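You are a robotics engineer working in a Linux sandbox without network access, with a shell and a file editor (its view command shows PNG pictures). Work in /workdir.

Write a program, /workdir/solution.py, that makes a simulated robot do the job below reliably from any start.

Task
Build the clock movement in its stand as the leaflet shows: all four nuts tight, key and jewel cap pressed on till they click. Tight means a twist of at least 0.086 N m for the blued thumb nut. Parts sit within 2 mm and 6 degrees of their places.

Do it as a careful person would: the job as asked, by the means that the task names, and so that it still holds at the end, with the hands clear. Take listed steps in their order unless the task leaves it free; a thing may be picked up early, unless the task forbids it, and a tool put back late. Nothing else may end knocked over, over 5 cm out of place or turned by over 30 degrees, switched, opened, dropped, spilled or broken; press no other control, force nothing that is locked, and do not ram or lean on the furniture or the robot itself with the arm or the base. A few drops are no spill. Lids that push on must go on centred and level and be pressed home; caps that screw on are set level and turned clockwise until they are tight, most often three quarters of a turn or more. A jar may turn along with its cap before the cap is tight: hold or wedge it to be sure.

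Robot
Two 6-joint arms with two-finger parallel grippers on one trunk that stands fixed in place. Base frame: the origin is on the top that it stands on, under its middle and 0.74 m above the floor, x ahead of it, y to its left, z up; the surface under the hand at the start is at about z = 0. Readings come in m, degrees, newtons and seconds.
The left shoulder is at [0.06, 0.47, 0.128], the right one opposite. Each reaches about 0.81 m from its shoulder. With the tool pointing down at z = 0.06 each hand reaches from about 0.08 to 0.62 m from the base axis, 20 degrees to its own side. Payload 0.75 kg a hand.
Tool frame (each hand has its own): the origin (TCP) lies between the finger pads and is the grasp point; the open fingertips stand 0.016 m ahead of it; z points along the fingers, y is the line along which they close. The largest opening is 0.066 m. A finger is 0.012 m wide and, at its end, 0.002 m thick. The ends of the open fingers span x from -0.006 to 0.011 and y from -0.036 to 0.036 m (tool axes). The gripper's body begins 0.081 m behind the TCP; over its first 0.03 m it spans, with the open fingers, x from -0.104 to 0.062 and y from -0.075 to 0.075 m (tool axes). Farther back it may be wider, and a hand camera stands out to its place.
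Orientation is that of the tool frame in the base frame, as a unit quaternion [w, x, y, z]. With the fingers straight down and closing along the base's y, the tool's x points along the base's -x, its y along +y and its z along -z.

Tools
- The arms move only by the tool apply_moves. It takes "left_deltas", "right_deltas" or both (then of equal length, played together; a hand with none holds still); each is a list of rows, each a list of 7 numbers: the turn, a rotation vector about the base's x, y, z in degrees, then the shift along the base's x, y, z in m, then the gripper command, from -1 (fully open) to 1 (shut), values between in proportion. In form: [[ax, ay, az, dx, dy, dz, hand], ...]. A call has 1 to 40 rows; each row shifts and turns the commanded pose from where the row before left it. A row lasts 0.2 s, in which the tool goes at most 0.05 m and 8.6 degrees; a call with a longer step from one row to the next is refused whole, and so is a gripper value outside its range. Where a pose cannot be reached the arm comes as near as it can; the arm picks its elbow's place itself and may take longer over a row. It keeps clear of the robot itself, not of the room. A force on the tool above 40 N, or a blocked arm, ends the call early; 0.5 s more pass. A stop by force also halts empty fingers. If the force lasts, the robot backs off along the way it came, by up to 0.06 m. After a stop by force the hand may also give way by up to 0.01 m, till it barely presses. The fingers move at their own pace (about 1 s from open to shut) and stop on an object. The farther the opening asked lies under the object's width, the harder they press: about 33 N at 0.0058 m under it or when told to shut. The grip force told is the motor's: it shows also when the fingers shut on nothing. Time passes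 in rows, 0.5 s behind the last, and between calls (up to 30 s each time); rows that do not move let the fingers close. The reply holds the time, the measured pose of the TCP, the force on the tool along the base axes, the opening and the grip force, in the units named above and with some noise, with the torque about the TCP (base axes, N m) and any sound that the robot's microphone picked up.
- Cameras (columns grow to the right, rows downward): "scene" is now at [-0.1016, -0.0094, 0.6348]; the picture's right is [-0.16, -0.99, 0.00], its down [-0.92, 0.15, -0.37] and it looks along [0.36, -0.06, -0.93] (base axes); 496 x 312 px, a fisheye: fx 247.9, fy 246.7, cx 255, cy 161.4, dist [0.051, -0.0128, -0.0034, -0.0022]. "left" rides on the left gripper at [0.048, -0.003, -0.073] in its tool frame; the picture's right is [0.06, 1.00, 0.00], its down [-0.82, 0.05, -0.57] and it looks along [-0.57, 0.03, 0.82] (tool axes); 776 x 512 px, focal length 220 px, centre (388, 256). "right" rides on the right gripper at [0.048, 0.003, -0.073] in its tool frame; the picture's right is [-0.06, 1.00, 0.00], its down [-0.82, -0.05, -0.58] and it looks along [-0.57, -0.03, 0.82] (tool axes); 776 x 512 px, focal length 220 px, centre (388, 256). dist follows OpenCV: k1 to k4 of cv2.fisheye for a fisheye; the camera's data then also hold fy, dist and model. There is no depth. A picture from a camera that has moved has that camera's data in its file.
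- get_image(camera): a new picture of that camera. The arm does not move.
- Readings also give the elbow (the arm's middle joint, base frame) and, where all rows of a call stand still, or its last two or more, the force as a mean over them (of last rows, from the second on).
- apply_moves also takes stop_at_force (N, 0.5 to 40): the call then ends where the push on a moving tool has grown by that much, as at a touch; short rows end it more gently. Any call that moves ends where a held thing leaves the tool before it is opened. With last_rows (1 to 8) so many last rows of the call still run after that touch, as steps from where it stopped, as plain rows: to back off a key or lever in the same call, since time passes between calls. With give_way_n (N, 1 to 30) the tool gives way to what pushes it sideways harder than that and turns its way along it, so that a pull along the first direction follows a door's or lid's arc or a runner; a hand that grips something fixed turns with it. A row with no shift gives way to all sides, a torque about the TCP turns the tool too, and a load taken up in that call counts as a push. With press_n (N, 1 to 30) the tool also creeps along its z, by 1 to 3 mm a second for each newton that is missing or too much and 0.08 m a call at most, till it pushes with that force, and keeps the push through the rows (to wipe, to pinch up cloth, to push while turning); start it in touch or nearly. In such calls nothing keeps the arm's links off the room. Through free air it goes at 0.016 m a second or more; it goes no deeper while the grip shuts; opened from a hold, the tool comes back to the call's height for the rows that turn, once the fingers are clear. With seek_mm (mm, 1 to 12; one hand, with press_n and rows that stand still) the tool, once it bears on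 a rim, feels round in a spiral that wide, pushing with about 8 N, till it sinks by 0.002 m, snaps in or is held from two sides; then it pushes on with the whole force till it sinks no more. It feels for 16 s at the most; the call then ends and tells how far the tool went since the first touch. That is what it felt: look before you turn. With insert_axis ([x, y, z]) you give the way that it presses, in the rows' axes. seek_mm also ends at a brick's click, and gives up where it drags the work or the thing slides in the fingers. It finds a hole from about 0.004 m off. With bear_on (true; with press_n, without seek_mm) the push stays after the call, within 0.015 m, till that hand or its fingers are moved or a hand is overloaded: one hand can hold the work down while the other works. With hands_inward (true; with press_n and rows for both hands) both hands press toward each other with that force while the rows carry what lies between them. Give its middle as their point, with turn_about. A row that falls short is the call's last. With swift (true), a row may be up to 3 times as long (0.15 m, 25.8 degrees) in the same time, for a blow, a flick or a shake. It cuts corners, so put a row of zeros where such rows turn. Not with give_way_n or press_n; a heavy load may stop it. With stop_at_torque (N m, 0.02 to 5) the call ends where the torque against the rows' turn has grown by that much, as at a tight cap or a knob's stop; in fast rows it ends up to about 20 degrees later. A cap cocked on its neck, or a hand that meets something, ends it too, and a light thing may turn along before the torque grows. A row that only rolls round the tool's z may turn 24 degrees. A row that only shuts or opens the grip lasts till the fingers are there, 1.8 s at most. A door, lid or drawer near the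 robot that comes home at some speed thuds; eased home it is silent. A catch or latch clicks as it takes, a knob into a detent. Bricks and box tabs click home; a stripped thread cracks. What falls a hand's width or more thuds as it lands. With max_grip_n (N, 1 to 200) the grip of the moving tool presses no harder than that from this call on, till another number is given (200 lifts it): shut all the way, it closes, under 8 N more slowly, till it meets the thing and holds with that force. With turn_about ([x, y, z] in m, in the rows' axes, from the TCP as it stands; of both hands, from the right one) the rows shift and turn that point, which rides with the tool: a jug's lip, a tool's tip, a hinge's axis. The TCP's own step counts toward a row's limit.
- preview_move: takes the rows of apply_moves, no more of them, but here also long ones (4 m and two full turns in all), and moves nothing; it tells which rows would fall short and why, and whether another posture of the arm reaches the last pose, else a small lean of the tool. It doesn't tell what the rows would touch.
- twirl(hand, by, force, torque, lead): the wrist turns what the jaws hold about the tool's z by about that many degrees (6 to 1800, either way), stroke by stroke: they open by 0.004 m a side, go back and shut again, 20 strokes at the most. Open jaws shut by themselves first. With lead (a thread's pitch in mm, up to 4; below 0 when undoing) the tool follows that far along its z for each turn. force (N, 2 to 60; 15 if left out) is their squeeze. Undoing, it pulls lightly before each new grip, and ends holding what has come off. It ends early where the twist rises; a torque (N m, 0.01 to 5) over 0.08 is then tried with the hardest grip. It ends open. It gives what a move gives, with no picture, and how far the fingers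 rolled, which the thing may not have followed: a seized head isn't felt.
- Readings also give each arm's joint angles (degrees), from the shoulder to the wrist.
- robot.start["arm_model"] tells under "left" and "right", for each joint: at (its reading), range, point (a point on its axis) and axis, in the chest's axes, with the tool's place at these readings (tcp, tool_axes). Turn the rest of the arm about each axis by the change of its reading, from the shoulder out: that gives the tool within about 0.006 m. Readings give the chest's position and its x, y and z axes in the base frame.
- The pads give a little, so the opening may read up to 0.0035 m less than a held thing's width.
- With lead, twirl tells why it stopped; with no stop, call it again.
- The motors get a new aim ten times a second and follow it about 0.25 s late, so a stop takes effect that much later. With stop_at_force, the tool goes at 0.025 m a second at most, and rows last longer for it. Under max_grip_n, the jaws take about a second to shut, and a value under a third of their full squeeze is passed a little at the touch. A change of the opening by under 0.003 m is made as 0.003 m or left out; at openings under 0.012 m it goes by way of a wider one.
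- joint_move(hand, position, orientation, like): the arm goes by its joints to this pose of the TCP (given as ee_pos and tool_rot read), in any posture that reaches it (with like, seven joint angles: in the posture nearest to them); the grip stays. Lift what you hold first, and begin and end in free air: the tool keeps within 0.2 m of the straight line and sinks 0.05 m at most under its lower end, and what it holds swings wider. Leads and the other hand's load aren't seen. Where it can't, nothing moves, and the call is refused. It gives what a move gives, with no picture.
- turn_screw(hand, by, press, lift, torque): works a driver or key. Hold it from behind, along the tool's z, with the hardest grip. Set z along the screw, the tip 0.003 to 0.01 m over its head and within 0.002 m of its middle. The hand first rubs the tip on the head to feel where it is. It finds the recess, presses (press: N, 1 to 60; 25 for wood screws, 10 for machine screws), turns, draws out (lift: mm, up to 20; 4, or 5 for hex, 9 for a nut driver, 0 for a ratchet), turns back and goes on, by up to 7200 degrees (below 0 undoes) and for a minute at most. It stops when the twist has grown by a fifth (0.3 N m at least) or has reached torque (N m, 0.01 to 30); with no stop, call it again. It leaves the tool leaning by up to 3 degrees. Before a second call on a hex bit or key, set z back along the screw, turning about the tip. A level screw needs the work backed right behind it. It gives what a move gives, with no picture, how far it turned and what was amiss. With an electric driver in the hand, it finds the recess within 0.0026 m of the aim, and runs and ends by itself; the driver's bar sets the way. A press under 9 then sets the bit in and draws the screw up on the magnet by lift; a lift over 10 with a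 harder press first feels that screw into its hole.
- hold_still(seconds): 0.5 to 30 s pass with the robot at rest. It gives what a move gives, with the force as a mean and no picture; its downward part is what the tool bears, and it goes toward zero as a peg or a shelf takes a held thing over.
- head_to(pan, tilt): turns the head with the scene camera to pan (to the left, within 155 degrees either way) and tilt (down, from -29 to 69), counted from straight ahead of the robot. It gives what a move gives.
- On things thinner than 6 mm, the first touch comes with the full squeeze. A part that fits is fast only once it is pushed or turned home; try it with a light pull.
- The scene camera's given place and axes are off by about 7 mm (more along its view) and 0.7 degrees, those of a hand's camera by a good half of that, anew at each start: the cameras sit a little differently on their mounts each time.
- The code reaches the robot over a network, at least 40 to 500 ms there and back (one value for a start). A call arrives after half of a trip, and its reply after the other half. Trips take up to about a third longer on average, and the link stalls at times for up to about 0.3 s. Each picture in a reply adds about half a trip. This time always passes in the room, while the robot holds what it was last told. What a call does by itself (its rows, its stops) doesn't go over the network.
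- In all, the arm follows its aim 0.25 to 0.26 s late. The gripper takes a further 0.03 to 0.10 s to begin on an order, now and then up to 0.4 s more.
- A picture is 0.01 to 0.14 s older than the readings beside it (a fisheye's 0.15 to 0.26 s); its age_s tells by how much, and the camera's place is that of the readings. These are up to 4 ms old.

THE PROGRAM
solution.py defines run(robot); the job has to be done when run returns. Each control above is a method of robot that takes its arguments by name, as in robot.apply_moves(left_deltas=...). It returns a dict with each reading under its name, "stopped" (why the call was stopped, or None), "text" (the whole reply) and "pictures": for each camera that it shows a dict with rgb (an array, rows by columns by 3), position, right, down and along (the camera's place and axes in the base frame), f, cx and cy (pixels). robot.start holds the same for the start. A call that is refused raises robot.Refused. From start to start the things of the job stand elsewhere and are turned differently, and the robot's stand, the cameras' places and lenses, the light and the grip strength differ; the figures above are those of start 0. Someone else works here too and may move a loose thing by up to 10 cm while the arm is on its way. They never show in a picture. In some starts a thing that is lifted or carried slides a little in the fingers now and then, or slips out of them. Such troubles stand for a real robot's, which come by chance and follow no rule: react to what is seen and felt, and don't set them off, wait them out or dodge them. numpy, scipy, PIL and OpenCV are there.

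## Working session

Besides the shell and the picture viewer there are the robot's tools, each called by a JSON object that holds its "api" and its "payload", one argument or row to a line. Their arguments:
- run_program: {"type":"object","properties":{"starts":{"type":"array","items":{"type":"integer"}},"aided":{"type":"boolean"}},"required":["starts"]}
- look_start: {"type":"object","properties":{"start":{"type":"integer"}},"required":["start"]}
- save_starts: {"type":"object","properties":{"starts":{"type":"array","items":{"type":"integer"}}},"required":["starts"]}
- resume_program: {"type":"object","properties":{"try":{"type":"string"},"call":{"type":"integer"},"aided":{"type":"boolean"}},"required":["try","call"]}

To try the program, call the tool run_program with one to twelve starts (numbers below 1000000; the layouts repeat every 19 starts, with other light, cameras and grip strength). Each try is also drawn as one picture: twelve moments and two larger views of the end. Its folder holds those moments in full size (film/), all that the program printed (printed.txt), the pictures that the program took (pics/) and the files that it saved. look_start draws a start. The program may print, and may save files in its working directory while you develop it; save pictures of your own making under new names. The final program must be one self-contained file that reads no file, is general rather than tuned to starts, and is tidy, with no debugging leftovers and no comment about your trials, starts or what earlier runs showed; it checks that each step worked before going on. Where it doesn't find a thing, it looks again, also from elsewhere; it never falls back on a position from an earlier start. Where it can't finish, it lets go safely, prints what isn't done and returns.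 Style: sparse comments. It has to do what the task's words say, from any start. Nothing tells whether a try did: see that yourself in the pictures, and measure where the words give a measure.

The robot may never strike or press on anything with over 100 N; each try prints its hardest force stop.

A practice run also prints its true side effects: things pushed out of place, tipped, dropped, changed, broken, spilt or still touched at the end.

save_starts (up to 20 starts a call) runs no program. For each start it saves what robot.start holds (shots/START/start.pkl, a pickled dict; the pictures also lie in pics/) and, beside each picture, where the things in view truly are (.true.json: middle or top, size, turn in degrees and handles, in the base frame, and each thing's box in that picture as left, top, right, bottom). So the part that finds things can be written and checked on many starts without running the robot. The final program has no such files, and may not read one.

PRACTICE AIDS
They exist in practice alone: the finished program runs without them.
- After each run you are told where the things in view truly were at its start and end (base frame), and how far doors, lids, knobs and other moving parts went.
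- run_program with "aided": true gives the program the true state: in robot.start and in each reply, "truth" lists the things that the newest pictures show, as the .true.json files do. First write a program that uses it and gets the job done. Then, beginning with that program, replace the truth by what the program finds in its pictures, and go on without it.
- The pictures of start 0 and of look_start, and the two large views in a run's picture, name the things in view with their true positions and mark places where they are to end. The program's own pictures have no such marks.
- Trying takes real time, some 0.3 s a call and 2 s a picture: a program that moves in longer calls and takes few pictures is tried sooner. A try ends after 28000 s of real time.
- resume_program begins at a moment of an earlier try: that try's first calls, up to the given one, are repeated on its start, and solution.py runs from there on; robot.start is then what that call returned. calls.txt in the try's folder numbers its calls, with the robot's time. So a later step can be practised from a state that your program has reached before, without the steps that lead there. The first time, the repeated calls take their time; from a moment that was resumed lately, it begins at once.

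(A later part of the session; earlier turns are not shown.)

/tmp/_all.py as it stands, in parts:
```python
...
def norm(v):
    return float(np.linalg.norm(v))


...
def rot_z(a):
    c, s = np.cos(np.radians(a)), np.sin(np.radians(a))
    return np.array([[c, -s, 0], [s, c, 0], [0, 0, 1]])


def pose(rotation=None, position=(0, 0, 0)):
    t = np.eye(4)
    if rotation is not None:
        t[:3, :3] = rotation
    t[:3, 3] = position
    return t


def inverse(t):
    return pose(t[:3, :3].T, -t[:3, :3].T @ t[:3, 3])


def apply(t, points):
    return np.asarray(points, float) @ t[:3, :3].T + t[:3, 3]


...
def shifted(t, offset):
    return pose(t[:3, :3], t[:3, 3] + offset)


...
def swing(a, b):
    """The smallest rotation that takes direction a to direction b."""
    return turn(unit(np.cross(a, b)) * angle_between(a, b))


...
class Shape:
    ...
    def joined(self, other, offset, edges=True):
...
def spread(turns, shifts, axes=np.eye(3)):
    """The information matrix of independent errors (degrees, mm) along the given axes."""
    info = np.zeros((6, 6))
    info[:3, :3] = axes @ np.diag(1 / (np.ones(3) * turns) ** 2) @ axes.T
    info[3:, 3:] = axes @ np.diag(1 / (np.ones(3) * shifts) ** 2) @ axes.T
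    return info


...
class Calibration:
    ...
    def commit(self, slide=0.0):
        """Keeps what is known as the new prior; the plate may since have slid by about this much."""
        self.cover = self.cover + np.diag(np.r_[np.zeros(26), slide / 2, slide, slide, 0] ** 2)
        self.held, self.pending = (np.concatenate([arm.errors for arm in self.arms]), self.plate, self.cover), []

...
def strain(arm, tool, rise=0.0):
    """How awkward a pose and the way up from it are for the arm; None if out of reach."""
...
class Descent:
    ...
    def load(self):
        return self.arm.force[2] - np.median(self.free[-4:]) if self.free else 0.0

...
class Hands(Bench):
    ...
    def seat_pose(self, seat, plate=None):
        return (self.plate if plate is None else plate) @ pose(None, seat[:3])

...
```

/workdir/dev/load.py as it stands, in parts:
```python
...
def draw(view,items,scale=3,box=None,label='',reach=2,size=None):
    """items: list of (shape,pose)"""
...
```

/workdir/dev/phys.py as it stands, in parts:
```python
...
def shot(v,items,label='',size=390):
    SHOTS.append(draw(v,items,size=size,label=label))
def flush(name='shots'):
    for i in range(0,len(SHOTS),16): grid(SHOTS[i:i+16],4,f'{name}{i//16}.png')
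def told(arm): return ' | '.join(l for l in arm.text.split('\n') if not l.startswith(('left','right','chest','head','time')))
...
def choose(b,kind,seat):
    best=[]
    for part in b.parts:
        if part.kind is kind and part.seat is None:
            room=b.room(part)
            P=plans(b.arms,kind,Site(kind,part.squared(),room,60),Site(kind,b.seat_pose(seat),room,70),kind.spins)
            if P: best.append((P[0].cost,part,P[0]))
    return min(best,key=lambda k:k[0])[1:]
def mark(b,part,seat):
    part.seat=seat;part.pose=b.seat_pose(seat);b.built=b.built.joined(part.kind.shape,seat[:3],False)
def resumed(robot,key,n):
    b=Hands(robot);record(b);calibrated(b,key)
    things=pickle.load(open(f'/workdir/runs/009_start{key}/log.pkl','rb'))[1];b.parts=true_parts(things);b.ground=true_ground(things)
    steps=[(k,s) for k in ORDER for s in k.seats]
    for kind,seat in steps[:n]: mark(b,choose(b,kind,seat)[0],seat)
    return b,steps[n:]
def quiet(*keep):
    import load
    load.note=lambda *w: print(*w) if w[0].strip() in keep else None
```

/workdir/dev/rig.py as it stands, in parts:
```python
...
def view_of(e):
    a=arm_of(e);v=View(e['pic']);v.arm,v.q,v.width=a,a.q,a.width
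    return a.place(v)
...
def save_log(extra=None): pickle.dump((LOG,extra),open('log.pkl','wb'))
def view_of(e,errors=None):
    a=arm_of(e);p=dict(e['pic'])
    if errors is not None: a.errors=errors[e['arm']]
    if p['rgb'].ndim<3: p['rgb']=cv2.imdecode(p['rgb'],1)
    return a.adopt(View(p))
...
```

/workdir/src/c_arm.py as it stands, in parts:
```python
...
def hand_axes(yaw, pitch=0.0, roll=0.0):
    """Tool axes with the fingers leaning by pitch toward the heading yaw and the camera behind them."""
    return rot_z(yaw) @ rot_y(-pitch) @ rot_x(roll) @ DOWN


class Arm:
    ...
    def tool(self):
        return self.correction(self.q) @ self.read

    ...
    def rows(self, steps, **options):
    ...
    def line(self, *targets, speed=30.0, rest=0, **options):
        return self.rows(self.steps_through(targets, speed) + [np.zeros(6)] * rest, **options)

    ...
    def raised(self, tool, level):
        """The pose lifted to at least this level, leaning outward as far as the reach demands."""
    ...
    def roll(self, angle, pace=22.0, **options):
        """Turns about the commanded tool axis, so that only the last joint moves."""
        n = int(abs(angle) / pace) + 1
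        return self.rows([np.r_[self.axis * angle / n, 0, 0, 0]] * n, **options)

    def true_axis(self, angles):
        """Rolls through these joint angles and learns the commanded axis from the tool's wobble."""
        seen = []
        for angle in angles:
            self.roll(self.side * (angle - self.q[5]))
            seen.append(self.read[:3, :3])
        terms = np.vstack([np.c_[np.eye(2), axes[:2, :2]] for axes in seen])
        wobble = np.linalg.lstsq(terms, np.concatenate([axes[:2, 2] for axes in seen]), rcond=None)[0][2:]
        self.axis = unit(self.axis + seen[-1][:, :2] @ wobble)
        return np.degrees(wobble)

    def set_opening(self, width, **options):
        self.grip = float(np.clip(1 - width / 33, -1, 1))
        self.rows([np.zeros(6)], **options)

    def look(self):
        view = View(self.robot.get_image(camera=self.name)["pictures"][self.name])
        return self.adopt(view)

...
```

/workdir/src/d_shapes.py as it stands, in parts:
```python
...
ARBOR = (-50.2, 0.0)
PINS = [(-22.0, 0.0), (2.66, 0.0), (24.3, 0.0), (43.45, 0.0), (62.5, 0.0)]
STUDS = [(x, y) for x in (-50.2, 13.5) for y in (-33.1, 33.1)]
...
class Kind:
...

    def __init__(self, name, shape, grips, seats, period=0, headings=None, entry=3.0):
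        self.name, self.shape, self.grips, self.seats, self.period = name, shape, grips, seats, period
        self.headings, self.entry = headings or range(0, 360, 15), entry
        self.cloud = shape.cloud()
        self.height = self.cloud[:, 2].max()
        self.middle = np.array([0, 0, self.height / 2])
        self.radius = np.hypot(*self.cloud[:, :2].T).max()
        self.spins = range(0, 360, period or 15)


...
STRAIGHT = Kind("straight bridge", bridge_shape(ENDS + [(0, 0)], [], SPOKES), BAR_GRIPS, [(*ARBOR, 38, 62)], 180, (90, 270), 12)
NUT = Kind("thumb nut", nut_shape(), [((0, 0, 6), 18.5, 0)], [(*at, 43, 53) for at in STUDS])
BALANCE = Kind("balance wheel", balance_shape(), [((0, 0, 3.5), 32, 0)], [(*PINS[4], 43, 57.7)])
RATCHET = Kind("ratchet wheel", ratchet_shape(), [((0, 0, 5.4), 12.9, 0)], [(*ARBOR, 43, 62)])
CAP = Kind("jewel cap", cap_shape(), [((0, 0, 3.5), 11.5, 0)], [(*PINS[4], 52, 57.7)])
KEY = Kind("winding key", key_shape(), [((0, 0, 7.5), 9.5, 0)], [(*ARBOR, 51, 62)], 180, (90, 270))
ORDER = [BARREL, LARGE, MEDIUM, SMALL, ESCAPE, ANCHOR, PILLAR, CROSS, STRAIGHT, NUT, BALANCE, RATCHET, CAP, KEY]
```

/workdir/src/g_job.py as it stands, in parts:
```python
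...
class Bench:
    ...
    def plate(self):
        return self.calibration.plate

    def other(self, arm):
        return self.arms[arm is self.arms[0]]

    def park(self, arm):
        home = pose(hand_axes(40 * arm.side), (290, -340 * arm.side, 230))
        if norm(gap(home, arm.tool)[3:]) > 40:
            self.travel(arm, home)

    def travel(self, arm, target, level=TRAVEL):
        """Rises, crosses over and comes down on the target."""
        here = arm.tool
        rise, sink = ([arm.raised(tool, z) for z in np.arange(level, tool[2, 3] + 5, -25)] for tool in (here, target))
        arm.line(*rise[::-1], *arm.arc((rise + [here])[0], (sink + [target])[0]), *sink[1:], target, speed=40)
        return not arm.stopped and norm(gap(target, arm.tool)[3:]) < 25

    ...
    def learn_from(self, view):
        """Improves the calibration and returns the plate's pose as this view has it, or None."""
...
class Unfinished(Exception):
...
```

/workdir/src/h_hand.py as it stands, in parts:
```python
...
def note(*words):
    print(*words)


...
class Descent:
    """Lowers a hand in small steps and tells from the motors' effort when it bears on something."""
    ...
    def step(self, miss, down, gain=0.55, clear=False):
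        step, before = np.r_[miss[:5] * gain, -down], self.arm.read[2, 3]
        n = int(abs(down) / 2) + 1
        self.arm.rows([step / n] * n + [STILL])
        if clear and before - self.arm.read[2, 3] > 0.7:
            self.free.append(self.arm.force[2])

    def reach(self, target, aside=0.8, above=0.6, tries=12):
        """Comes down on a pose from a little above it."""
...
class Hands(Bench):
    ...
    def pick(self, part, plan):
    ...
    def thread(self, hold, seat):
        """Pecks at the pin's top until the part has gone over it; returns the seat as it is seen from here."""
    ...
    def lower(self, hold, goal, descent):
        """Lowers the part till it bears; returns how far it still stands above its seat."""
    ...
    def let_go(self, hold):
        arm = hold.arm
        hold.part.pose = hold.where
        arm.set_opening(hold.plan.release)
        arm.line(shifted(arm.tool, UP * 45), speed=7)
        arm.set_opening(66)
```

{"api": "resume_program", "payload": {
  "try": "013_start6",
  "call": 674,
  "aided": true
}}

```text
start 6: the program ran to its end; ended at 953 s after 84 calls; force stops 0; side effects: none; picture: runs/016_start6/film.png
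truly, at the start (base frame, m): spring barrel middle [0.13, 0.078, 0.01], turned 97.0 degrees; large clock wheel middle [0.189, 0.347, 0.019], turned -147.0 degrees; medium clock wheel middle [0.385, 0.195, 0.027], turned 103.0 degrees; small clock wheel middle [0.192, 0.188, 0.019], turned -75.0 degrees; escape wheel middle [0.437, 0.308, 0.019], turned -173.0 degrees; pallet anchor middle [0.451, 0.102, 0.019], turned 8.0 degrees; brass pillar middle [0.191, -0.201, 0.027], turned 103.0 degrees; brass pillar middle [0.516, -0.23, 0.019], turned -1.0 degrees; brass pillar middle [0.317, -0.135, 0.019], turned -55.0 degrees; brass pillar middle [0.404, -0.3, 0.019], turned 13.0 degrees; straight bridge middle [0.447, 0.036, 0.02], turned -95.0 degrees; cross bridge middle [0.438, -0.061, 0.021], turned -95.0 degrees; ratchet wheel middle [0.358, 0.011, 0.004], turned -97.0 degrees; balance wheel middle [0.477, 0.18, 0.005], turned 83.0 degrees; blued thumb nut middle [0.477, -0.168, 0.006], turned -55.0 degrees; blued thumb nut middle [0.23, -0.293, 0.014], turned -10.0 degrees
truly, at the end (base frame, m): spring barrel middle [0.29, 0.05, 0.034], turned 128.0 degrees; large clock wheel middle [0.29, 0.022, 0.043], turned 133.0 degrees; medium clock wheel middle [0.289, -0.002, 0.043], turned 94.0 degrees; small clock wheel middle [0.29, -0.024, 0.043], turned -80.0 degrees; escape wheel middle [0.29, -0.043, 0.043], turned 170.0 degrees; brass pillar middle [0.257, -0.013, 0.043], turned 101.0 degrees; brass pillar middle [0.322, 0.05, 0.043], turned 13.0 degrees; brass pillar middle [0.323, -0.013, 0.043], turned -53.0 degrees; brass pillar middle [0.256, 0.051, 0.043], turned 38.0 degrees; straight bridge middle [0.29, 0.05, 0.065], turned -90.0 degrees; cross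 bridge middle [0.29, -0.02, 0.065], turned -90.0 degrees; ratchet wheel middle [0.358, 0.011, 0.004], turned -97.0 degrees; balance wheel middle [0.477, 0.18, 0.005], turned 83.0 degrees; blued thumb nut middle [0.257, 0.05, 0.075], turned 32.0 degrees; blued thumb nut middle [0.23, -0.293, 0.014], turned -10.0 degrees; blued thumb nut middle [0.437, -0.211, 0.006], turned 112.0 degrees
[ 65.    23.89  83.02   0.09  73.08 130.  ]
[ 64.4  23.   77.4   1.3  82.1 127.4] None
wobble [-0.56  0.1 ] [-0.06  0.07]
[-0.03  0.04  0.05 -0.3   0.22  0.89]
start 130.2 [ 0.2  0.3 23.1] w 29.7 F [ 0.1 -0.4  5.3] T -0.01 [(77, -22.0)] 
shut 130.2 [ 0.2  0.3 22. ] w 18.5 F [ 0.7 -2.   4.7] T -0.01 [(77, -22.0)] 
 roll 65.8 [-0.2 -0.1 21.6] w 18.5 F [-1.4  4.4  2.1] T 0.07 [(77, -86.0)] 
 roll 0.7 [-0.5 -0.  21.1] w 18.5 F [-2.8  5.9  0.4] T 0.01 [(77, -150.0)] 
 roll -64.3 [-0.6  0.5 21. ] w 18.5 F [-1.8  4.8 -0.1] T 0.01 [(77, 145.0)] 
 roll -129.2 [-0.2  0.8 21.1] w 18.5 F [0.1 1.6 1.6] T 0.0 [(77, 81.0)] 
  z 0.83 [ 0.2  -0.23  3.79]
back 129.2 [-0.9 -0.  19.4] w 28.299999999999997 F [-1.4  3.7  2.1] T 0.02 [(77, 81.0)] 
shut 129.8 [-0.   0.4 18.7] w 17.9 F [-1.3  3.9  0. ] T -0.03 [(77, 81.0)] 
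 roll 65.5 [-0.2  0.1 18.5] w 17.9 F [ 1.  -0.8  1.7] T 0.06 [(77, 17.0)] 
 roll 0.2 [-0.5  0.1 18.6] w 17.9 F [ 0.7 -1.3  1.7] T 0.01 [(76, -48.0)] 
 roll -64.6 [-0.5  0.6 18.5] w 17.9 F [ 1.6 -3.9  2.8] T 0.05 [(76, -112.0)] 
 roll -129.9 [-0.6  0.6 18.4] w 17.9 F [-2.1  4.  -0.4] T -0.01 [(76, -178.0)] 
  z 0.84 [-0.12 -0.13  3.82]
back 129.2 [-0.9 -0.5 18.1] w 28.0 F [ 0.  -0.2  0.8] T -0.03 [(76, -178.0)] 
shut 129.8 [-0.5  0.2 18.3] w 18.5 F [-3.7  8.5 -0.7] T -0.01 [(76, -178.0)] 
 roll 65.3 [-0.6  0.1 18.2] w 18.5 F [-2.5  4.   0. ] T 0.07 [(76, 118.0)] 
 roll 0.2 [-0.7  0.2 18.1] w 18.5 F [ 0.4 -0.5  1. ] T 0.08 [(76, 53.0)] 
 roll -64.6 [-0.8  0.3 18.1] w 18.5 F [ 1.2 -1.7  1.2] T 0.02 [(76, -12.0)] 
 roll -129.5 [-0.6  0.4 18. ] w 18.5 F [ 2.5 -4.2  0.8] T 0.04 [(76, -77.0)] 
  z 0.84 [-0.07 -0.17  3.38]
back 129.0 [-0.7  0.2 17.9] w 28.299999999999997 F [0.2 0.1 0. ] T -0.01 [(76, -77.0)] 
shut 129.3 [-0.2 -0.1 17.9] w 18.2 F [ 0.6 -2.5  0.2] T -0.04 [(76, -76.0)] 
 roll 64.9 [-0.3 -1.  17.7] w 17.9 F [ 1.1 -2.1  1.5] T 0.06 [(75, -135.0)] 
 roll -0.2 [-1.6 -0.2 17.6] w 17.9 F [1.1 0.6 1.6] T 0.06 [(75, 161.0)] 
 roll -65.2 [-1.6  1.2 17.4] w 17.9 F [-0.7  1.6  0.7] T 0.02 [(75, 97.0)] 
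 roll -130.2 [-0.9  1.6 17.5] w 17.9 F [ 1.  -2.4  0.9] T 0.03 [(75, 32.0)] 
  z 0.8 [-0.14 -0.07  2.42]
back 129.2 [-0.8 -0.5 17.3] w 28.0 F [-2.   4.4 -0.1] T -0.01 [(75, 32.0)]
```

```bash
cd /workdir; tail -3 runs/016_start6/calls.txt; cat > solution.py <<'EOF'
import sys; sys.path.insert(0,'/workdir/dev')
from phys import *
def run(robot):
    b,steps=resumed(robot,6,12);kind,seat=steps[0]
    for a in b.arms: a.axis=a.read[:3,2]
    try:
        arm=b.arms[1];arm.grip=1-28/33
        arm.rows([np.array([0,0,0,0,0,5.])]);arm.true_axis((-110,10,130))
        P=b.learn_from(b.look(arm));N=b.seat_pose(seat,P);rel=lambda:(inverse(N)@arm.tool)[:3,3].round(1)
        def nut(): return [(round(t['centre'][2]*1000),t['yaw']) for t in robot.get_image(camera=arm.name)['truth'] if 'nut' in t['name'] and t['centre'][2]>.05]
        say=lambda s:print(s,arm.q[5],rel(),arm.width,'T',arm.torque[2],nut(),told(arm)[:150])
        for k in range(6):
            arm.set_opening(0,max_grip_n=8);arm.rows([STILL]*3)
            arm.roll(260,stop_at_torque=.08);say(' roll');stop=arm.stopped
            if stop:
                for g in (8,12,16,22,200):
                    arm.set_opening(28);arm.roll(arm.side*(100-arm.q[5]));arm.set_opening(0,max_grip_n=g);arm.rows([STILL]*3);say(f'grip {g}')
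                    for i in range(3): arm.roll(10,pace=4);say('   ')
            arm.set_opening(28);v=b.look(arm);F=fit(kind.shape,[v],shifted(N,UP*1),spread([1,1,5],[.5,.5,3]));print('  z',round(F.score,2),(inverse(N)@F.pose)[:3,3])
            if stop: break
            arm.roll(arm.side*(130-arm.q[5]))
    finally: save_log()
EOF
```

```text
756 949.8 s get_image
757 952.9 s apply_moves
758 952.9 s get_image
```

{"api": "resume_program", "payload": {
  "try": "016_start6",
  "call": 757,
  "aided": true
}}

```text
start 6: the program ran to its end; ended at 1071 s after 100 calls; force stops 0; side effects: none; picture: runs/017_start6/film.png
truly, at the start (base frame, m): spring barrel middle [0.13, 0.078, 0.01], turned 97.0 degrees; large clock wheel middle [0.189, 0.347, 0.019], turned -147.0 degrees; medium clock wheel middle [0.385, 0.195, 0.027], turned 103.0 degrees; small clock wheel middle [0.192, 0.188, 0.019], turned -75.0 degrees; escape wheel middle [0.437, 0.308, 0.019], turned -173.0 degrees; pallet anchor middle [0.451, 0.102, 0.019], turned 8.0 degrees; brass pillar middle [0.191, -0.201, 0.027], turned 103.0 degrees; brass pillar middle [0.516, -0.23, 0.019], turned -1.0 degrees; brass pillar middle [0.317, -0.135, 0.019], turned -55.0 degrees; brass pillar middle [0.404, -0.3, 0.019], turned 13.0 degrees; straight bridge middle [0.447, 0.036, 0.02], turned -95.0 degrees; cross bridge middle [0.438, -0.061, 0.021], turned -95.0 degrees; ratchet wheel middle [0.358, 0.011, 0.004], turned -97.0 degrees; balance wheel middle [0.477, 0.18, 0.005], turned 83.0 degrees; blued thumb nut middle [0.477, -0.168, 0.006], turned -55.0 degrees; blued thumb nut middle [0.23, -0.293, 0.014], turned -10.0 degrees
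truly, at the end (base frame, m): spring barrel middle [0.29, 0.05, 0.034], turned 127.0 degrees; large clock wheel middle [0.29, 0.022, 0.043], turned 132.0 degrees; medium clock wheel middle [0.29, -0.003, 0.043], turned 94.0 degrees; small clock wheel middle [0.29, -0.024, 0.043], turned -80.0 degrees; escape wheel middle [0.29, -0.043, 0.043], turned 169.0 degrees; pallet anchor middle [0.29, -0.058, 0.043], turned -93.0 degrees; brass pillar middle [0.257, -0.013, 0.043], turned 101.0 degrees; brass pillar middle [0.323, 0.05, 0.043], turned 13.0 degrees; brass pillar middle [0.257, 0.05, 0.043], turned 38.0 degrees; straight bridge middle [0.29, 0.05, 0.065], turned -90.0 degrees; cross bridge middle [0.29, -0.02, 0.065], turned -90.0 degrees; blued thumb nut middle [0.257, 0.05, 0.073], turned 25.0 degrees; blued thumb nut middle [0.23, -0.293, 0.014], turned -10.0 degrees; blued thumb nut middle [0.437, -0.211, 0.006], turned 112.0 degrees; blued thumb nut middle [0.363, -0.362, 0.006], turned 47.0 degrees; winding key middle [0.126, 0.18, 0.005], turned 0.0 degrees
 roll -128.2 [ 0.5  5.9 19.6] 16.8 T 0.06 [(74, 170.0)] 
  z 0.75 [0.05 0.08 2.13]
 roll -130.2 [ 0.1  3.2 20.1] 18.2 T -0.02 [(74, -82.0)] 
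  z 0.76 [0.37 0.08 1.69]
 roll -129.5 [ 0.1  2.5 20.2] 18.2 T 0.01 [(73, 37.0)] 
  z 0.75 [ 0.37 -0.    1.2 ]
 roll -129.8 [-0.1  2.7 21.8] 17.9 T 0.01 [(73, 158.0)] 
  z 0.7 [0.26 0.19 0.52]
 roll -129.3 [-2.1 12.5 23.5] 0.0 T 0.0 [(73, 19.0)] stopped in row 12 (left hand): the held thing left the tool; the commanded pose is now the measured one
grip 8 99.2 [-3.8  8.2 24.4] 17.9 T -0.06 [(73, 173.0)] 
    89.8 [-2.8  8.8 24.2] 17.9 T 0.01 [(73, 163.0)] 
    80.1 [-1.9  9.4 24.1] 17.9 T 0.05 [(73, 154.0)] 
    70.5 [-1.1  9.5 24.3] 17.9 T 0.1 [(73, 144.0)] 
grip 12 98.9 [-4.1  8.8 22.9] 17.9 T -0.1 [(73, 143.0)] 
    89.5 [-3.2  9.5 22.8] 17.9 T 0.01 [(73, 134.0)] 
    79.7 [-2.4 10.  23. ] 17.9 T 0.06 [(73, 124.0)] 
    70.5 [-1.4 10.2 23.1] 17.9 T 0.12 [(73, 115.0)] 
grip 16 98.6 [-4.8  9.5 22.9] 17.6 T -0.08 [(73, 114.0)] 
    89.2 [-3.5 10.  22.9] 17.6 T -0.02 [(73, 104.0)] 
    79.8 [-2.8 10.8 23.1] 17.6 T 0.02 [(73, 95.0)] 
    70.2 [-1.3 10.9 23. ] 17.6 T 0.14 [(73, 85.0)] 
grip 22 98.6 [-4.2  8.8 22.7] 17.6 T -0.13 [(73, 84.0)] 
    89.0 [-3.2  9.6 22.7] 17.6 T -0.03 [(73, 75.0)] 
    79.7 [-2.7 10.1 22.7] 17.6 T 0.07 [(73, 65.0)] 
    70.0 [-0.9 10.5 22.5] 17.6 T 0.13 [(73, 55.0)] 
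grip 200 98.6 [-4.7  9.3 21.1] 17.4 T -0.09 [(73, 54.0)] 
    89.6 [-3.4 10.  21.3] 17.4 T 0.04 [(73, 45.0)] 
    79.8 [-2.7 10.6 21.7] 17.4 T 0.13 [(73, 35.0)] 
    70.0 [-1.2 11.  21.7] 17.4 T 0.12 [(73, 25.0)] 
  z 0.74 [-0.14  0.65  0.55]
```

```bash
cd /workdir; cat > solution.py <<'EOF'
import sys; sys.path.insert(0,'/workdir/dev')
from phys import *
def centre(arm,P):
    for i in range(8):
        miss=P-arm.tool[:3,3]
        if norm(miss[:2])<.7 and abs(miss[2])<1.6: break
        arm.rows([np.r_[0,0,0,miss*[.6,.6,.9]],STILL])
    return i
def run(robot):
    b,steps=resumed(robot,6,12);kind,seat=steps[0]
    for a in b.arms: a.axis=a.read[:3,2]
    try:
        arm=b.arms[1];arm.grip=1-28/33
        arm.true_axis((130,10,-110));arm.true_axis((-110,10,130))
        P=b.learn_from(b.look(arm));N=b.seat_pose(seat,P);rel=lambda:(inverse(N)@arm.tool)[:3,3].round(1)
        def nut(): return [(round(t['centre'][2]*1000),t['yaw']) for t in robot.get_image(camera=arm.name)['truth'] if 'nut' in t['name'] and t['centre'][2]>.05]
        say=lambda s:print(s,arm.q[5],rel(),arm.width,'T',arm.torque[2],nut(),told(arm)[:150])
        for k in range(9):
            say(f'centre {centre(arm,apply(N,(0,0,21)))}')
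            arm.set_opening(0,max_grip_n=10);arm.rows([STILL]*3)
            arm.roll(260,stop_at_torque=.1);say(' roll');stop=arm.stopped
            if stop:
                for g in (6,10,15,22,200):
                    arm.set_opening(28);arm.roll(arm.side*(100-arm.q[5]));centre(arm,apply(N,(0,0,21)));arm.set_opening(0,max_grip_n=g);arm.rows([STILL]*3);say(f'grip {g}')
                    for i in range(3): arm.roll(7,pace=3);say('   ')
            arm.set_opening(28);v=b.look(arm);F=fit(kind.shape,[v],shifted(N,UP*1),spread([1,1,5],[.5,.5,3]));print('  z',round(F.score,2),(inverse(N)@F.pose)[:3,3])
            if stop: break
            arm.roll(arm.side*(130-arm.q[5]))
    finally: save_log()
EOF
```

```text
(no output)
```

{"api": "resume_program", "payload": {
  "try": "016_start6",
  "call": 757,
  "aided": true
}}

```text
start 6: the program ran to its end; ended at 1106 s after 144 calls; force stops 0; side effects: none; picture: runs/018_start6/film.png
truly, at the start (base frame, m): spring barrel middle [0.13, 0.078, 0.01], turned 97.0 degrees; large clock wheel middle [0.189, 0.347, 0.019], turned -147.0 degrees; medium clock wheel middle [0.385, 0.195, 0.027], turned 103.0 degrees; small clock wheel middle [0.192, 0.188, 0.019], turned -75.0 degrees; escape wheel middle [0.437, 0.308, 0.019], turned -173.0 degrees; pallet anchor middle [0.451, 0.102, 0.019], turned 8.0 degrees; brass pillar middle [0.191, -0.201, 0.027], turned 103.0 degrees; brass pillar middle [0.516, -0.23, 0.019], turned -1.0 degrees; brass pillar middle [0.317, -0.135, 0.019], turned -55.0 degrees; brass pillar middle [0.404, -0.3, 0.019], turned 13.0 degrees; straight bridge middle [0.447, 0.036, 0.02], turned -95.0 degrees; cross bridge middle [0.438, -0.061, 0.021], turned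 -95.0 degrees; ratchet wheel middle [0.358, 0.011, 0.004], turned -97.0 degrees; balance wheel middle [0.477, 0.18, 0.005], turned 83.0 degrees; blued thumb nut middle [0.477, -0.168, 0.006], turned -55.0 degrees; blued thumb nut middle [0.23, -0.293, 0.014], turned -10.0 degrees
truly, at the end (base frame, m): spring barrel middle [0.289, 0.05, 0.034], turned 128.0 degrees; large clock wheel middle [0.29, 0.022, 0.043], turned 133.0 degrees; medium clock wheel middle [0.289, -0.002, 0.043], turned 94.0 degrees; small clock wheel middle [0.29, -0.024, 0.043], turned -80.0 degrees; escape wheel middle [0.29, -0.043, 0.043], turned 170.0 degrees; pallet anchor middle [0.29, -0.058, 0.043], turned -93.0 degrees; brass pillar middle [0.257, -0.013, 0.043], turned 101.0 degrees; brass pillar middle [0.322, 0.05, 0.043], turned 13.0 degrees; brass pillar middle [0.256, 0.051, 0.043], turned 38.0 degrees; straight bridge middle [0.29, 0.05, 0.065], turned -90.0 degrees; cross bridge middle [0.29, -0.02, 0.065], turned -90.0 degrees; balance wheel middle [0.477, 0.18, 0.005], turned 83.0 degrees; blued thumb nut middle [0.257, 0.05, 0.072], turned -20.0 degrees; blued thumb nut middle [0.23, -0.293, 0.014], turned -10.0 degrees; blued thumb nut middle [0.437, -0.211, 0.006], turned 112.0 degrees; blued thumb nut middle [0.363, -0.362, 0.006], turned 47.0 degrees
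centre 7 130.0 [ 0.8  0.4 20.7] 28.0 T -0.02 [(75, 32.0)] 
 roll -129.3 [ 0.1  1.5 21. ] 18.5 T 0.04 [(74, 133.0)] 
  z 0.73 [0.4  0.2  2.12]
centre 0 129.7 [-0.4 -0.1 21.2] 28.299999999999997 T 0.0 [(74, 133.0)] 
 roll -129.7 [ 0.  -0.  21.5] 18.2 T 0.01 [(74, -118.0)] 
  z 0.75 [0.36 0.15 1.24]
centre 0 129.7 [ 0.1 -0.3 21.5] 28.0 T 0.03 [(74, -118.0)] 
 roll -129.5 [ 0.2  0.8 21.8] 18.5 T 0.05 [(73, -18.0)] 
  z 0.75 [0.26 0.31 0.72]
centre 0 129.4 [ 0.1 -0.2 22. ] 28.299999999999997 T 0.03 [(73, -18.0)] 
 roll -129.9 [ 0.2  1.4 22. ] 17.9 T -0.02 [(73, 93.0)] 
  z 0.75 [0.24 0.24 0.32]
centre 0 129.6 [ 0.1  0.6 20.9] 28.0 T 0.0 [(73, 93.0)] 
 roll -97.7 [-5.  11.4 22.3] 0.3 T 0.02 [(72, -34.0)] stopped in row 11 (left hand): the held thing left the tool; the commanded pose is now the measured one
grip 6 101.7 [ 0.5  0.8 19.5] 18.2 T 0.01 [(73, 83.0)] 
    95.0 [ 0.5  0.8 19.4] 18.2 T 0.03 [(73, 77.0)] 
    88.1 [ 0.6  0.8 18.8] 18.5 T 0.06 [(73, 70.0)] 
    81.3 [ 0.6  0.7 18.7] 18.2 T 0.09 [(73, 63.0)] 
grip 10 99.0 [ 0.7  0.4 20.3] 18.5 T -0.02 [(73, 63.0)] 
    92.6 [ 0.7  0.4 20.2] 18.5 T 0.05 [(73, 56.0)] 
    85.7 [ 0.6  0.3 20.2] 18.5 T 0.05 [(73, 50.0)] 
    78.8 [ 0.6  0.3 20.1] 18.5 T 0.05 [(73, 42.0)] 
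grip 15 99.1 [ 0.8  0.4 21.8] 17.9 T 0.0 [(73, 43.0)] 
    92.5 [ 0.8  0.5 21.8] 17.9 T -0.02 [(73, 36.0)] 
    85.8 [ 0.8  0.5 21.8] 17.9 T 0.1 [(73, 30.0)] 
    79.0 [ 0.8  0.4 21.8] 17.9 T 0.1 [(73, 23.0)] 
grip 22 99.5 [ 0.6  0.5 19.3] 17.9 T 0.01 [(73, 23.0)] 
    92.9 [ 0.7  0.5 19.3] 17.9 T 0.0 [(73, 15.0)] 
    86.0 [ 0.7  0.4 19.3] 17.9 T 0.05 [(73, 8.0)] 
    79.5 [ 0.7  0.3 19.3] 17.9 T 0.08 [(73, 1.0)] 
grip 200 99.3 [ 0.8  0.5 19.9] 17.9 T 0.02 [(72, 1.0)] 
    93.0 [ 0.8  0.6 19.9] 17.9 T 0.13 [(72, -6.0)] 
    86.2 [ 0.7  0.6 19.9] 17.9 T 0.08 [(72, -13.0)] 
    79.5 [ 0.7  0.5 19.9] 17.9 T 0.13 [(72, -20.0)] 
  z 0.63 [-0.02 -0.01 -0.15]
```

```bash
cd /workdir; tail -4 runs/018_start6/calls.txt; cat > solution.py <<'EOF'
import sys; sys.path.insert(0,'/workdir/dev')
from phys import *
def run(robot):
    b,steps=resumed(robot,6,12);kind,seat=steps[0]
    for a in b.arms: a.axis=a.read[:3,2]
    arm=b.arms[1];arm.grip=1-28/33;P0=arm.tool[:3,3]
    def nut(): return [(round(t['centre'][2]*1000),t['yaw']) for t in robot.get_image(camera=arm.name)['truth'] if 'nut' in t['name'] and t['centre'][2]>.05]
    say=lambda s:print(s,arm.q[5],(arm.tool[:3,3]-P0).round(1),arm.width,'T',arm.torque[2],nut(),told(arm)[:150])
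    for g,n in ((10,12),(16,8),(200,10)):
        arm.set_opening(0,max_grip_n=g);arm.rows([STILL]*3);say(f'grip {g}')
        for i in range(n): arm.rows([np.r_[arm.axis*3,0,0,0],STILL,STILL,STILL]);say('   ')
        arm.set_opening(28);arm.rows([STILL]*3);say('open')
EOF
```

```text
898 1103.9 s get_image
899 1105.0 s apply_moves
900 1106.0 s apply_moves
901 1106.1 s get_image
```

{"api": "resume_program", "payload": {
  "try": "018_start6",
  "call": 900,
  "aided": true
}}

```text
start 6: the program ran to its end; ended at 1170 s after 78 calls; force stops 0; side effects: none; picture: runs/019_start6/film.png
truly, at the start (base frame, m): spring barrel middle [0.13, 0.078, 0.01], turned 97.0 degrees; large clock wheel middle [0.189, 0.347, 0.019], turned -147.0 degrees; medium clock wheel middle [0.385, 0.195, 0.027], turned 103.0 degrees; small clock wheel middle [0.192, 0.188, 0.019], turned -75.0 degrees; escape wheel middle [0.437, 0.308, 0.019], turned -173.0 degrees; pallet anchor middle [0.451, 0.102, 0.019], turned 8.0 degrees; brass pillar middle [0.191, -0.201, 0.027], turned 103.0 degrees; brass pillar middle [0.516, -0.23, 0.019], turned -1.0 degrees; brass pillar middle [0.317, -0.135, 0.019], turned -55.0 degrees; brass pillar middle [0.404, -0.3, 0.019], turned 13.0 degrees; straight bridge middle [0.447, 0.036, 0.02], turned -95.0 degrees; cross bridge middle [0.438, -0.061, 0.021], turned -95.0 degrees; ratchet wheel middle [0.358, 0.011, 0.004], turned -97.0 degrees; balance wheel middle [0.477, 0.18, 0.005], turned 83.0 degrees; blued thumb nut middle [0.477, -0.168, 0.006], turned -55.0 degrees; blued thumb nut middle [0.23, -0.293, 0.014], turned -10.0 degrees
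truly, at the end (base frame, m): spring barrel middle [0.29, 0.05, 0.034], turned 128.0 degrees; large clock wheel middle [0.29, 0.021, 0.043], turned 133.0 degrees; medium clock wheel middle [0.29, -0.003, 0.043], turned 94.0 degrees; small clock wheel middle [0.29, -0.025, 0.043], turned -80.0 degrees; escape wheel middle [0.29, -0.044, 0.043], turned 169.0 degrees; pallet anchor middle [0.29, -0.058, 0.043], turned -93.0 degrees; brass pillar middle [0.257, -0.014, 0.043], turned 101.0 degrees; brass pillar middle [0.323, 0.049, 0.043], turned 13.0 degrees; brass pillar middle [0.257, 0.05, 0.043], turned 38.0 degrees; straight bridge middle [0.29, 0.049, 0.064], turned -90.0 degrees; cross bridge middle [0.29, -0.021, 0.065], turned -90.0 degrees; balance wheel middle [0.477, 0.18, 0.005], turned 83.0 degrees; blued thumb nut middle [0.257, 0.05, 0.072], turned -50.0 degrees; blued thumb nut middle [0.23, -0.293, 0.014], turned -10.0 degrees; blued thumb nut middle [0.437, -0.211, 0.006], turned 112.0 degrees; blued thumb nut middle [0.363, -0.362, 0.006], turned 47.0 degrees
grip 10 78.7 [ 0.  -1.3  0. ] 18.5 T -0.02 [(72, -20.0)] 
    76.0 [ 0.1 -1.3  0. ] 18.5 T 0.02 [(72, -22.0)] 
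    73.1 [ 0.2 -1.3 -0.1] 18.5 T 0.05 [(72, -22.0)] 
    70.1 [ 0.2 -1.2 -0.2] 18.5 T 0.0 [(72, -22.0)] 
    66.7 [-0.1 -1.2 -0.2] 18.5 T 0.04 [(72, -22.0)] 
    63.9 [-0.2 -1.2 -0.1] 18.5 T 0.08 [(72, -22.0)] 
    60.8 [-0.3 -1.3 -0.1] 18.5 T 0.02 [(72, -22.0)] 
    57.8 [-0.4 -1.2 -0.2] 18.2 T 0.04 [(72, -22.0)] 
    54.4 [-0.4 -1.1 -0.1] 18.2 T 0.02 [(72, -22.0)] 
    51.8 [-0.7 -1.   0. ] 18.2 T 0.11 [(72, -23.0)] 
    49.0 [-0.7 -1.   0. ] 18.2 T 0.05 [(72, -25.0)] 
    45.8 [-0.9 -0.8  0.1] 18.2 T 0.02 [(72, -27.0)] 
    42.8 [-1.1 -0.7  0.1] 18.2 T 0.05 [(72, -28.0)] 
open 42.1 [-1.2  0.5  0.3] 28.299999999999997 T 0.02 [(72, -28.0)] 
grip 16 42.2 [-1.7 -0.6  0.3] 17.9 T -0.02 [(72, -28.0)] 
    39.6 [-1.6 -0.5  0.3] 17.9 T 0.08 [(72, -30.0)] 
    36.7 [-1.6 -0.3  0.3] 17.9 T 0.09 [(72, -33.0)] 
    33.9 [-1.7 -0.1  0.3] 17.9 T 0.09 [(72, -34.0)] 
    30.7 [-1.8  0.4  0.2] 17.9 T 0.06 [(72, -35.0)] 
    27.4 [-1.9  0.7  0.2] 17.6 T -0.01 [(72, -36.0)] 
    24.4 [-1.9  0.8  0.2] 17.4 T 0.05 [(72, -36.0)] 
    21.4 [-2.1  1.1  0.3] 17.1 T 0.04 [(72, -36.0)] 
    18.9 [-2.2  1.4  0.3] 17.1 T 0.11 [(72, -37.0)] 
open 18.4 [-1.9  0.9  0.2] 28.0 T 0.05 [(72, -37.0)] 
grip 200 18.6 [-1.6  0.7  0.2] 17.1 T 0.08 [(72, -37.0)] 
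    15.7 [-1.6  1.   0.2] 17.1 T 0.13 [(72, -39.0)] 
    12.7 [-1.6  1.2  0.3] 17.1 T 0.09 [(72, -41.0)] 
    9.9 [-1.5  1.4  0.5] 17.1 T 0.13 [(72, -43.0)] 
    7.1 [-1.5  1.6  0.5] 17.1 T 0.14 [(72, -44.0)] 
    4.1 [-1.3  1.8  0.6] 17.1 T 0.2 [(72, -46.0)] 
    1.2 [-1.2  2.1  0.6] 17.1 T 0.22 [(72, -49.0)] 
    -1.9 [-1.1  2.4  0.6] 17.1 T 0.24 [(72, -50.0)] 
    -6.1 [-0.7  3.   0.5] 16.2 T -0.03 [(72, -50.0)] 
    -9.0 [-0.7  4.2  0.5] 15.4 T 0.01 [(72, -50.0)] 
    -11.6 [-0.5  4.6  0.4] 15.100000000000001 T 0.06 [(72, -50.0)] 
open -12.0 [-0.3  2.8  1.4] 28.0 T 0.02 [(72, -50.0)]
```

```bash
cd /workdir; python - <<'EOF'
def sub(f,a,b):
    s=open(f).read();assert a in s,(f,a);open(f,'w').write(s.replace(a,b,1))
sub('src/c_arm.py','''    def set_opening(''','''    def centre(self, point, aside=0.7, level=1.6):
        for _ in range(10):
            miss = point - self.tool[:3, 3]
            if norm(miss[:2]) < aside and abs(miss[2]) < level:
                break
            self.rows([np.r_[0, 0, 0, miss * [0.6, 0.6, 0.9]], np.zeros(6)])

    def set_opening(''')
sub('src/c_arm.py','''        return np.degrees(wobble)
''','')
sub('src/d_shapes.py','[(*at, 43, 53) for at in STUDS])','[(*at, 43, 53) for at in STUDS], entry=2.5)')
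EOF
cat >> src/h_hand.py <<'EOF'

    def inspect(self, arm, kind, seat):
        """The part on its pin as (height above its seat, turn) from where the hand is, or None if it is not seen there."""
        view = self.look(arm)
        goal, fits = self.seat_pose(seat, self.learn_from(view)), []
        for height in np.arange(0, seat[3] - seat[2], 2.0):
            shape = kind.shape.joined(self.built, -np.array(seat[:3]) - UP * height, False)
            for spin in (0, -8, 8, -20, 20) if kind.period and kind.radius < 25 else (0,):
                start = goal @ pose(rot_z(spin), UP * height)
                fits.append(fit(shape, [view], start, spread((1, 1, 6), (0.3, 0.3, 1.5)), reaches=(2.5, 2, 1.5, 1.5)))
        found = max(fits, key=lambda f: f.score * min(1, f.seen / 0.2))
        miss = gap(inverse(goal) @ found.pose, np.eye(4))
        note('   inspect', round(found.score, 2), round(found.seen, 2), miss.round(1), np.round(sorted(f.score for f in fits)[::-1][:12:2], 2))
        self.shown = view, found
        return (miss[5], miss[2] if kind.period else 0.0) if found.score > 0.36 else None

    def hand_over(self, point, rolls):
        """The arm and upright pose that suit work at this point best; rolls gives the tool's headings."""
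        options = []
        for arm in self.arms:
            for yaw in rolls:
                tool = pose(self.plate[:3, :3] @ hand_axes(yaw), point)
                effort = strain(arm, tool)
                if effort is not None:
                    options.append((effort, len(options), arm, tool))
        if not options:
            raise Unfinished("the movement is out of reach")
        return min(options)[2:]

    def tighten(self, seat, height):
        """Runs a nut down stroke by stroke; True once the twist has risen."""
        arm, tool = self.hand_over(apply(self.seat_pose(seat), UP * (height + 21)), range(0, 360, 10))
        self.park(self.other(arm))
        arm.grip = -1.0
        self.travel(arm, arm.raised(tool, tool[2, 3] + 35))
        self.calibration.commit(0.7)
        goal = self.seat_pose(seat, self.learn_from(self.look(arm)))
        arm.set_opening(30)
        descent = Descent(arm)
        descent.reach(shifted(tool, UP * 16), 1.5, 3)
        arm.true_axis(np.array([140, 0, -140]) * arm.side)
        upright = pose(swing(arm.tool[:3, 2], -goal[:3, 2]) @ arm.tool[:3, :3], apply(goal, UP * (height + 23)))
        descent.reach(upright)
        for _ in range(14):
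            point = apply(goal, UP * (height + 21))
            arm.centre(point)
            arm.set_opening(0)
            turned, begin = 0, arm.tool[:3, 3]
            while turned < 270 and arm.width > 15 and norm((arm.tool[:3, 3] - begin)[:2]) < 3:
                if not arm.roll(70, stop_at_torque=0.12):
                    break
                turned += 70
            note('   stroke', turned, (arm.tool[:3, 3] - point).round(1), arm.width, arm.torque[2], arm.stopped)
            arm.set_opening(30)
            arm.centre(point, 1.5, 3)
            arm.roll(-140 - arm.side * arm.q[5])
            height = max(0, height - 0.55)
            if turned < 270 and self.tight(arm, point):
                break
        else:
            turned = None
        arm.line(arm.raised(arm.tool, arm.tool[2, 3] + 40), speed=7)
        arm.set_opening(66)
        return arm, turned is not None

    def tight(self, arm, point):
        """Turns on slowly with the hardest grip and tells whether the nut resists."""
        arm.centre(point, 0.5)
        arm.set_opening(0)
        twists, width = [0.0], arm.width
        for _ in range(14):
            arm.rows([np.r_[arm.axis * 3, 0, 0, 0]] + [STILL] * 3)
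            twists.append(arm.torque[2])
            if np.mean(twists[-2:]) > 0.18 or arm.width < width - 1.4:
                break
        note('   twists', twists, arm.width, width)
        arm.set_opening(30)
        return max(np.convolve(twists, [0.5, 0.5])) > 0.13

    def press(self, kind, seat, height):
        """Presses a part home with the shut fingertips; True if it clicked."""
        arm, tool = self.hand_over(apply(self.seat_pose(seat), UP * (height + kind.crown + TIP[2])), kind.headings)
        self.park(self.other(arm))
        self.travel(arm, arm.raised(tool, tool[2, 3] + 35))
        self.calibration.commit(0.7)
        goal = self.seat_pose(seat, self.learn_from(self.look(arm)))
        arm.set_opening(0)
        tool = pose(tool[:3, :3], apply(goal, UP * (height + kind.crown)) - tool[:3, :3] @ TIP)
        descent = Descent(arm)
        descent.reach(shifted(tool, UP * 14), 1.5, 3)
        descent.reach(shifted(tool, UP * 1), 0.6)
        heard = False
        for _ in range(16):
            descent.step(gap(tool, arm.tool), 4, 0.3)
            heard = "click" in arm.text
            note('   press', gap(arm.tool, tool).round(1), round(descent.load, 1), arm.force, heard, arm.stopped)
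            if heard or arm.stopped or arm.force[2] > 35:
                break
        arm.line(arm.raised(arm.tool, arm.tool[2, 3] + 70), speed=9)
        arm.set_opening(66)
        return arm, heard
EOF
python - <<'EOF'
def sub(f,a,b):
    s=open(f).read();assert a in s,(f,a);open(f,'w').write(s.replace(a,b,1))
sub('/workdir/src/d_shapes.py','entry=3.0):','entry=3.0, crown=0.0):')
sub('/workdir/src/d_shapes.py','self.headings, self.entry = headings or range(0, 360, 15), entry','self.headings, self.entry, self.crown = headings or range(0, 360, 15), entry, crown')
sub('/workdir/src/d_shapes.py','[(*PINS[4], 52, 57.7)])','[(*PINS[4], 52, 57.7)], entry=1.5, crown=8)')
sub('/workdir/src/d_shapes.py','[(*ARBOR, 51, 62)], 180, (90, 270))','[(*ARBOR, 51, 62)], 180, (0, 90, 180, 270), crown=20.1)')
sub('/workdir/src/h_hand.py','TIP[2])), kind.headings)','TIP[2])),\n                                   (90, 270) if kind.period else kind.headings)')
EOF
cat > solution.py <<'EOF'
import sys; sys.path.insert(0,'/workdir/dev')
from phys import *
def run(robot):
    b,steps=resumed(robot,6,12);quiet('stroke','twists','inspect','press')
    for a in b.arms: a.axis=a.read[:3,2]
    try:
      for kind,seat in steps[:6]:
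        t=time.time();part,plan=choose(b,kind,seat);arm=plan.arm
        print(kind.name,arm.name,round(plan.cost,1),plan.grasp.pitch,plan.opening,plan.release,round(time.time()-t,1))
        hold=b.pick(part,plan);goal,d=b.thread(hold,seat);print('  left',b.lower(hold,goal,d));b.let_go(hold)
        r=b.inspect(arm,kind,seat);shot(b.shown[0],[(kind.shape,b.shown[1].pose)],kind.name)
        if kind is NUT:
            arm,ok=b.tighten(seat,r[0]);print('  ',arm.name,ok);b.inspect(arm,kind,seat)
        mark(b,part,seat)
    finally: save_log();flush()
EOF
```

```text
(no output)
```

{"api": "resume_program", "payload": {
  "try": "012_start6",
  "call": 620
}}

```text
start 6: the program crashed; ended at 1134 s after 256 calls; force stops 0; side effects: mv nut2 is still touched; picture: runs/020_start6/film.png
truly, at the start (base frame, m): spring barrel middle [0.13, 0.078, 0.01], turned 97.0 degrees; large clock wheel middle [0.189, 0.347, 0.019], turned -147.0 degrees; medium clock wheel middle [0.385, 0.195, 0.027], turned 103.0 degrees; small clock wheel middle [0.192, 0.188, 0.019], turned -75.0 degrees; escape wheel middle [0.437, 0.308, 0.019], turned -173.0 degrees; pallet anchor middle [0.451, 0.102, 0.019], turned 8.0 degrees; brass pillar middle [0.191, -0.201, 0.027], turned 103.0 degrees; brass pillar middle [0.516, -0.23, 0.019], turned -1.0 degrees; brass pillar middle [0.317, -0.135, 0.019], turned -55.0 degrees; brass pillar middle [0.404, -0.3, 0.019], turned 13.0 degrees; straight bridge middle [0.447, 0.036, 0.02], turned -95.0 degrees; cross bridge middle [0.438, -0.061, 0.021], turned -95.0 degrees; ratchet wheel middle [0.358, 0.011, 0.004], turned -97.0 degrees; balance wheel middle [0.477, 0.18, 0.005], turned 83.0 degrees; blued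 thumb nut middle [0.477, -0.168, 0.006], turned -55.0 degrees; blued thumb nut middle [0.23, -0.293, 0.014], turned -10.0 degrees
truly, at the end (base frame, m): spring barrel middle [0.29, 0.05, 0.034], turned 128.0 degrees; large clock wheel middle [0.29, 0.022, 0.043], turned 133.0 degrees; medium clock wheel middle [0.29, -0.003, 0.043], turned 94.0 degrees; small clock wheel middle [0.29, -0.024, 0.043], turned -80.0 degrees; escape wheel middle [0.29, -0.043, 0.043], turned 170.0 degrees; pallet anchor middle [0.29, -0.058, 0.043], turned -93.0 degrees; brass pillar middle [0.322, 0.05, 0.043], turned 13.0 degrees; brass pillar middle [0.323, -0.013, 0.043], turned -53.0 degrees; brass pillar middle [0.257, 0.05, 0.043], turned 38.0 degrees; straight bridge middle [0.29, 0.05, 0.064], turned -90.0 degrees; cross bridge middle [0.29, -0.02, 0.065], turned -90.0 degrees; ratchet wheel middle [0.358, 0.011, 0.004], turned -97.0 degrees; balance wheel middle [0.477, 0.18, 0.005], turned 83.0 degrees; blued thumb nut middle [0.257, 0.05, 0.072], turned -56.0 degrees; blued thumb nut middle [0.322, 0.05, 0.086], turned 79.0 degrees; winding key middle [0.126, 0.18, 0.005], turned 0.0 degrees
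thumb nut right 0.5 20 32.5 32.5 0.6
  left 3.54512487194782
   inspect 0.65 0.62 [-0.6  0.2 -0.1  0.1  0.2  3.7] [0.65 0.65 0.1 ]
   stroke 280 [ 0.2  0.9 -0.9] 17.4 0.01 None
   stroke 280 [0.4 0.5 0.1] 17.4 0.0 None
   stroke 280 [0.9 1.1 0.9] 17.9 0.04 None
   stroke 280 [1.8 0.5 0.8] 17.4 0.0 None
   stroke 280 [ 0.6  1.4 -1.3] 17.4 0.04 None
   stroke 140 [-0.3  2.4 -1.5] 17.4 -0.05 None
   twists [0.0, np.float64(0.07), np.float64(0.03), np.float64(0.04), np.float64(0.06), np.float64(0.06), np.float64(0.04), np.float64(0.07), np.float64(0.01), np.float64(0.04), np.float64(0.04), np.float64(0.09), np.float64(0.07), np.float64(0.0), np.float64(0.05)] 17.4 17.4
   stroke 280 [ 1.1 -0.3 -0.7] 17.4 0.05 None
   stroke 280 [2.1 1.  3.2] 17.9 0.06 None
   stroke 70 [-5.9 10.9 -1. ] 0.0 -0.02 stopped in row 4 (left hand): the held thing left the tool; the commanded pose is now the measured one
   twists [0.0, np.float64(0.23), np.float64(0.28)] 17.6 17.6
   left True
   inspect 0.78 0.64 [ 0.1  0.  -0.   0.2 -0.   0.4] [0.78 0.77 0.17]
thumb nut right 1.3 20 32.5 32.5 0.5
Traceback (most recent call last):
  File "solution.py", line 10, in run
    hold=b.pick(part,plan);goal,d=b.thread(hold,seat);print('  left',b.lower(hold,goal,d));b.let_go(hold)
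                                  ~~~~~~~~^^^^^^^^^^^
  File "/tmp/_all.py", line 1307, in thread
    goal = self.seat_pose(seat, self.aim(hold))
                                ~~~~~~~~^^^^^^
  File "/tmp/_all.py", line 1294, in aim
    raise Mishap("the plate was not seen")
load.Mishap: the plate was not seen
```

```bash
cd /workdir; cat > /tmp/p.py <<'EOF'
import sys; sys.path.insert(0,'/workdir/dev')
from phys import *
L,_=pickle.load(open('runs/020_start6/log.pkl','rb'))
built=PLATE
for k in ORDER[:9]:
    for s in k.seats: built=built.joined(k.shape,s[:3],False)
e=L[-1];v=view_of(e);F=fit(built,[v],e['plate'],spread(.5,1.5));print(F.score,F.seen,gap(F.pose,e['plate']),e['state']['right']['q'])
cv2.imwrite('v/a.png',draw(v,[(built,F.pose)],scale=1.6,box=(0,0,776,400)))
EOF
python /tmp/p.py
```

```text
0.5823970536409492 0.24467522619328896 [ 0.03 -0.11 -0.07  0.15  0.07 -0.02] [ 67.9  36.   63.3 -13.3  63.3  45. ]
```

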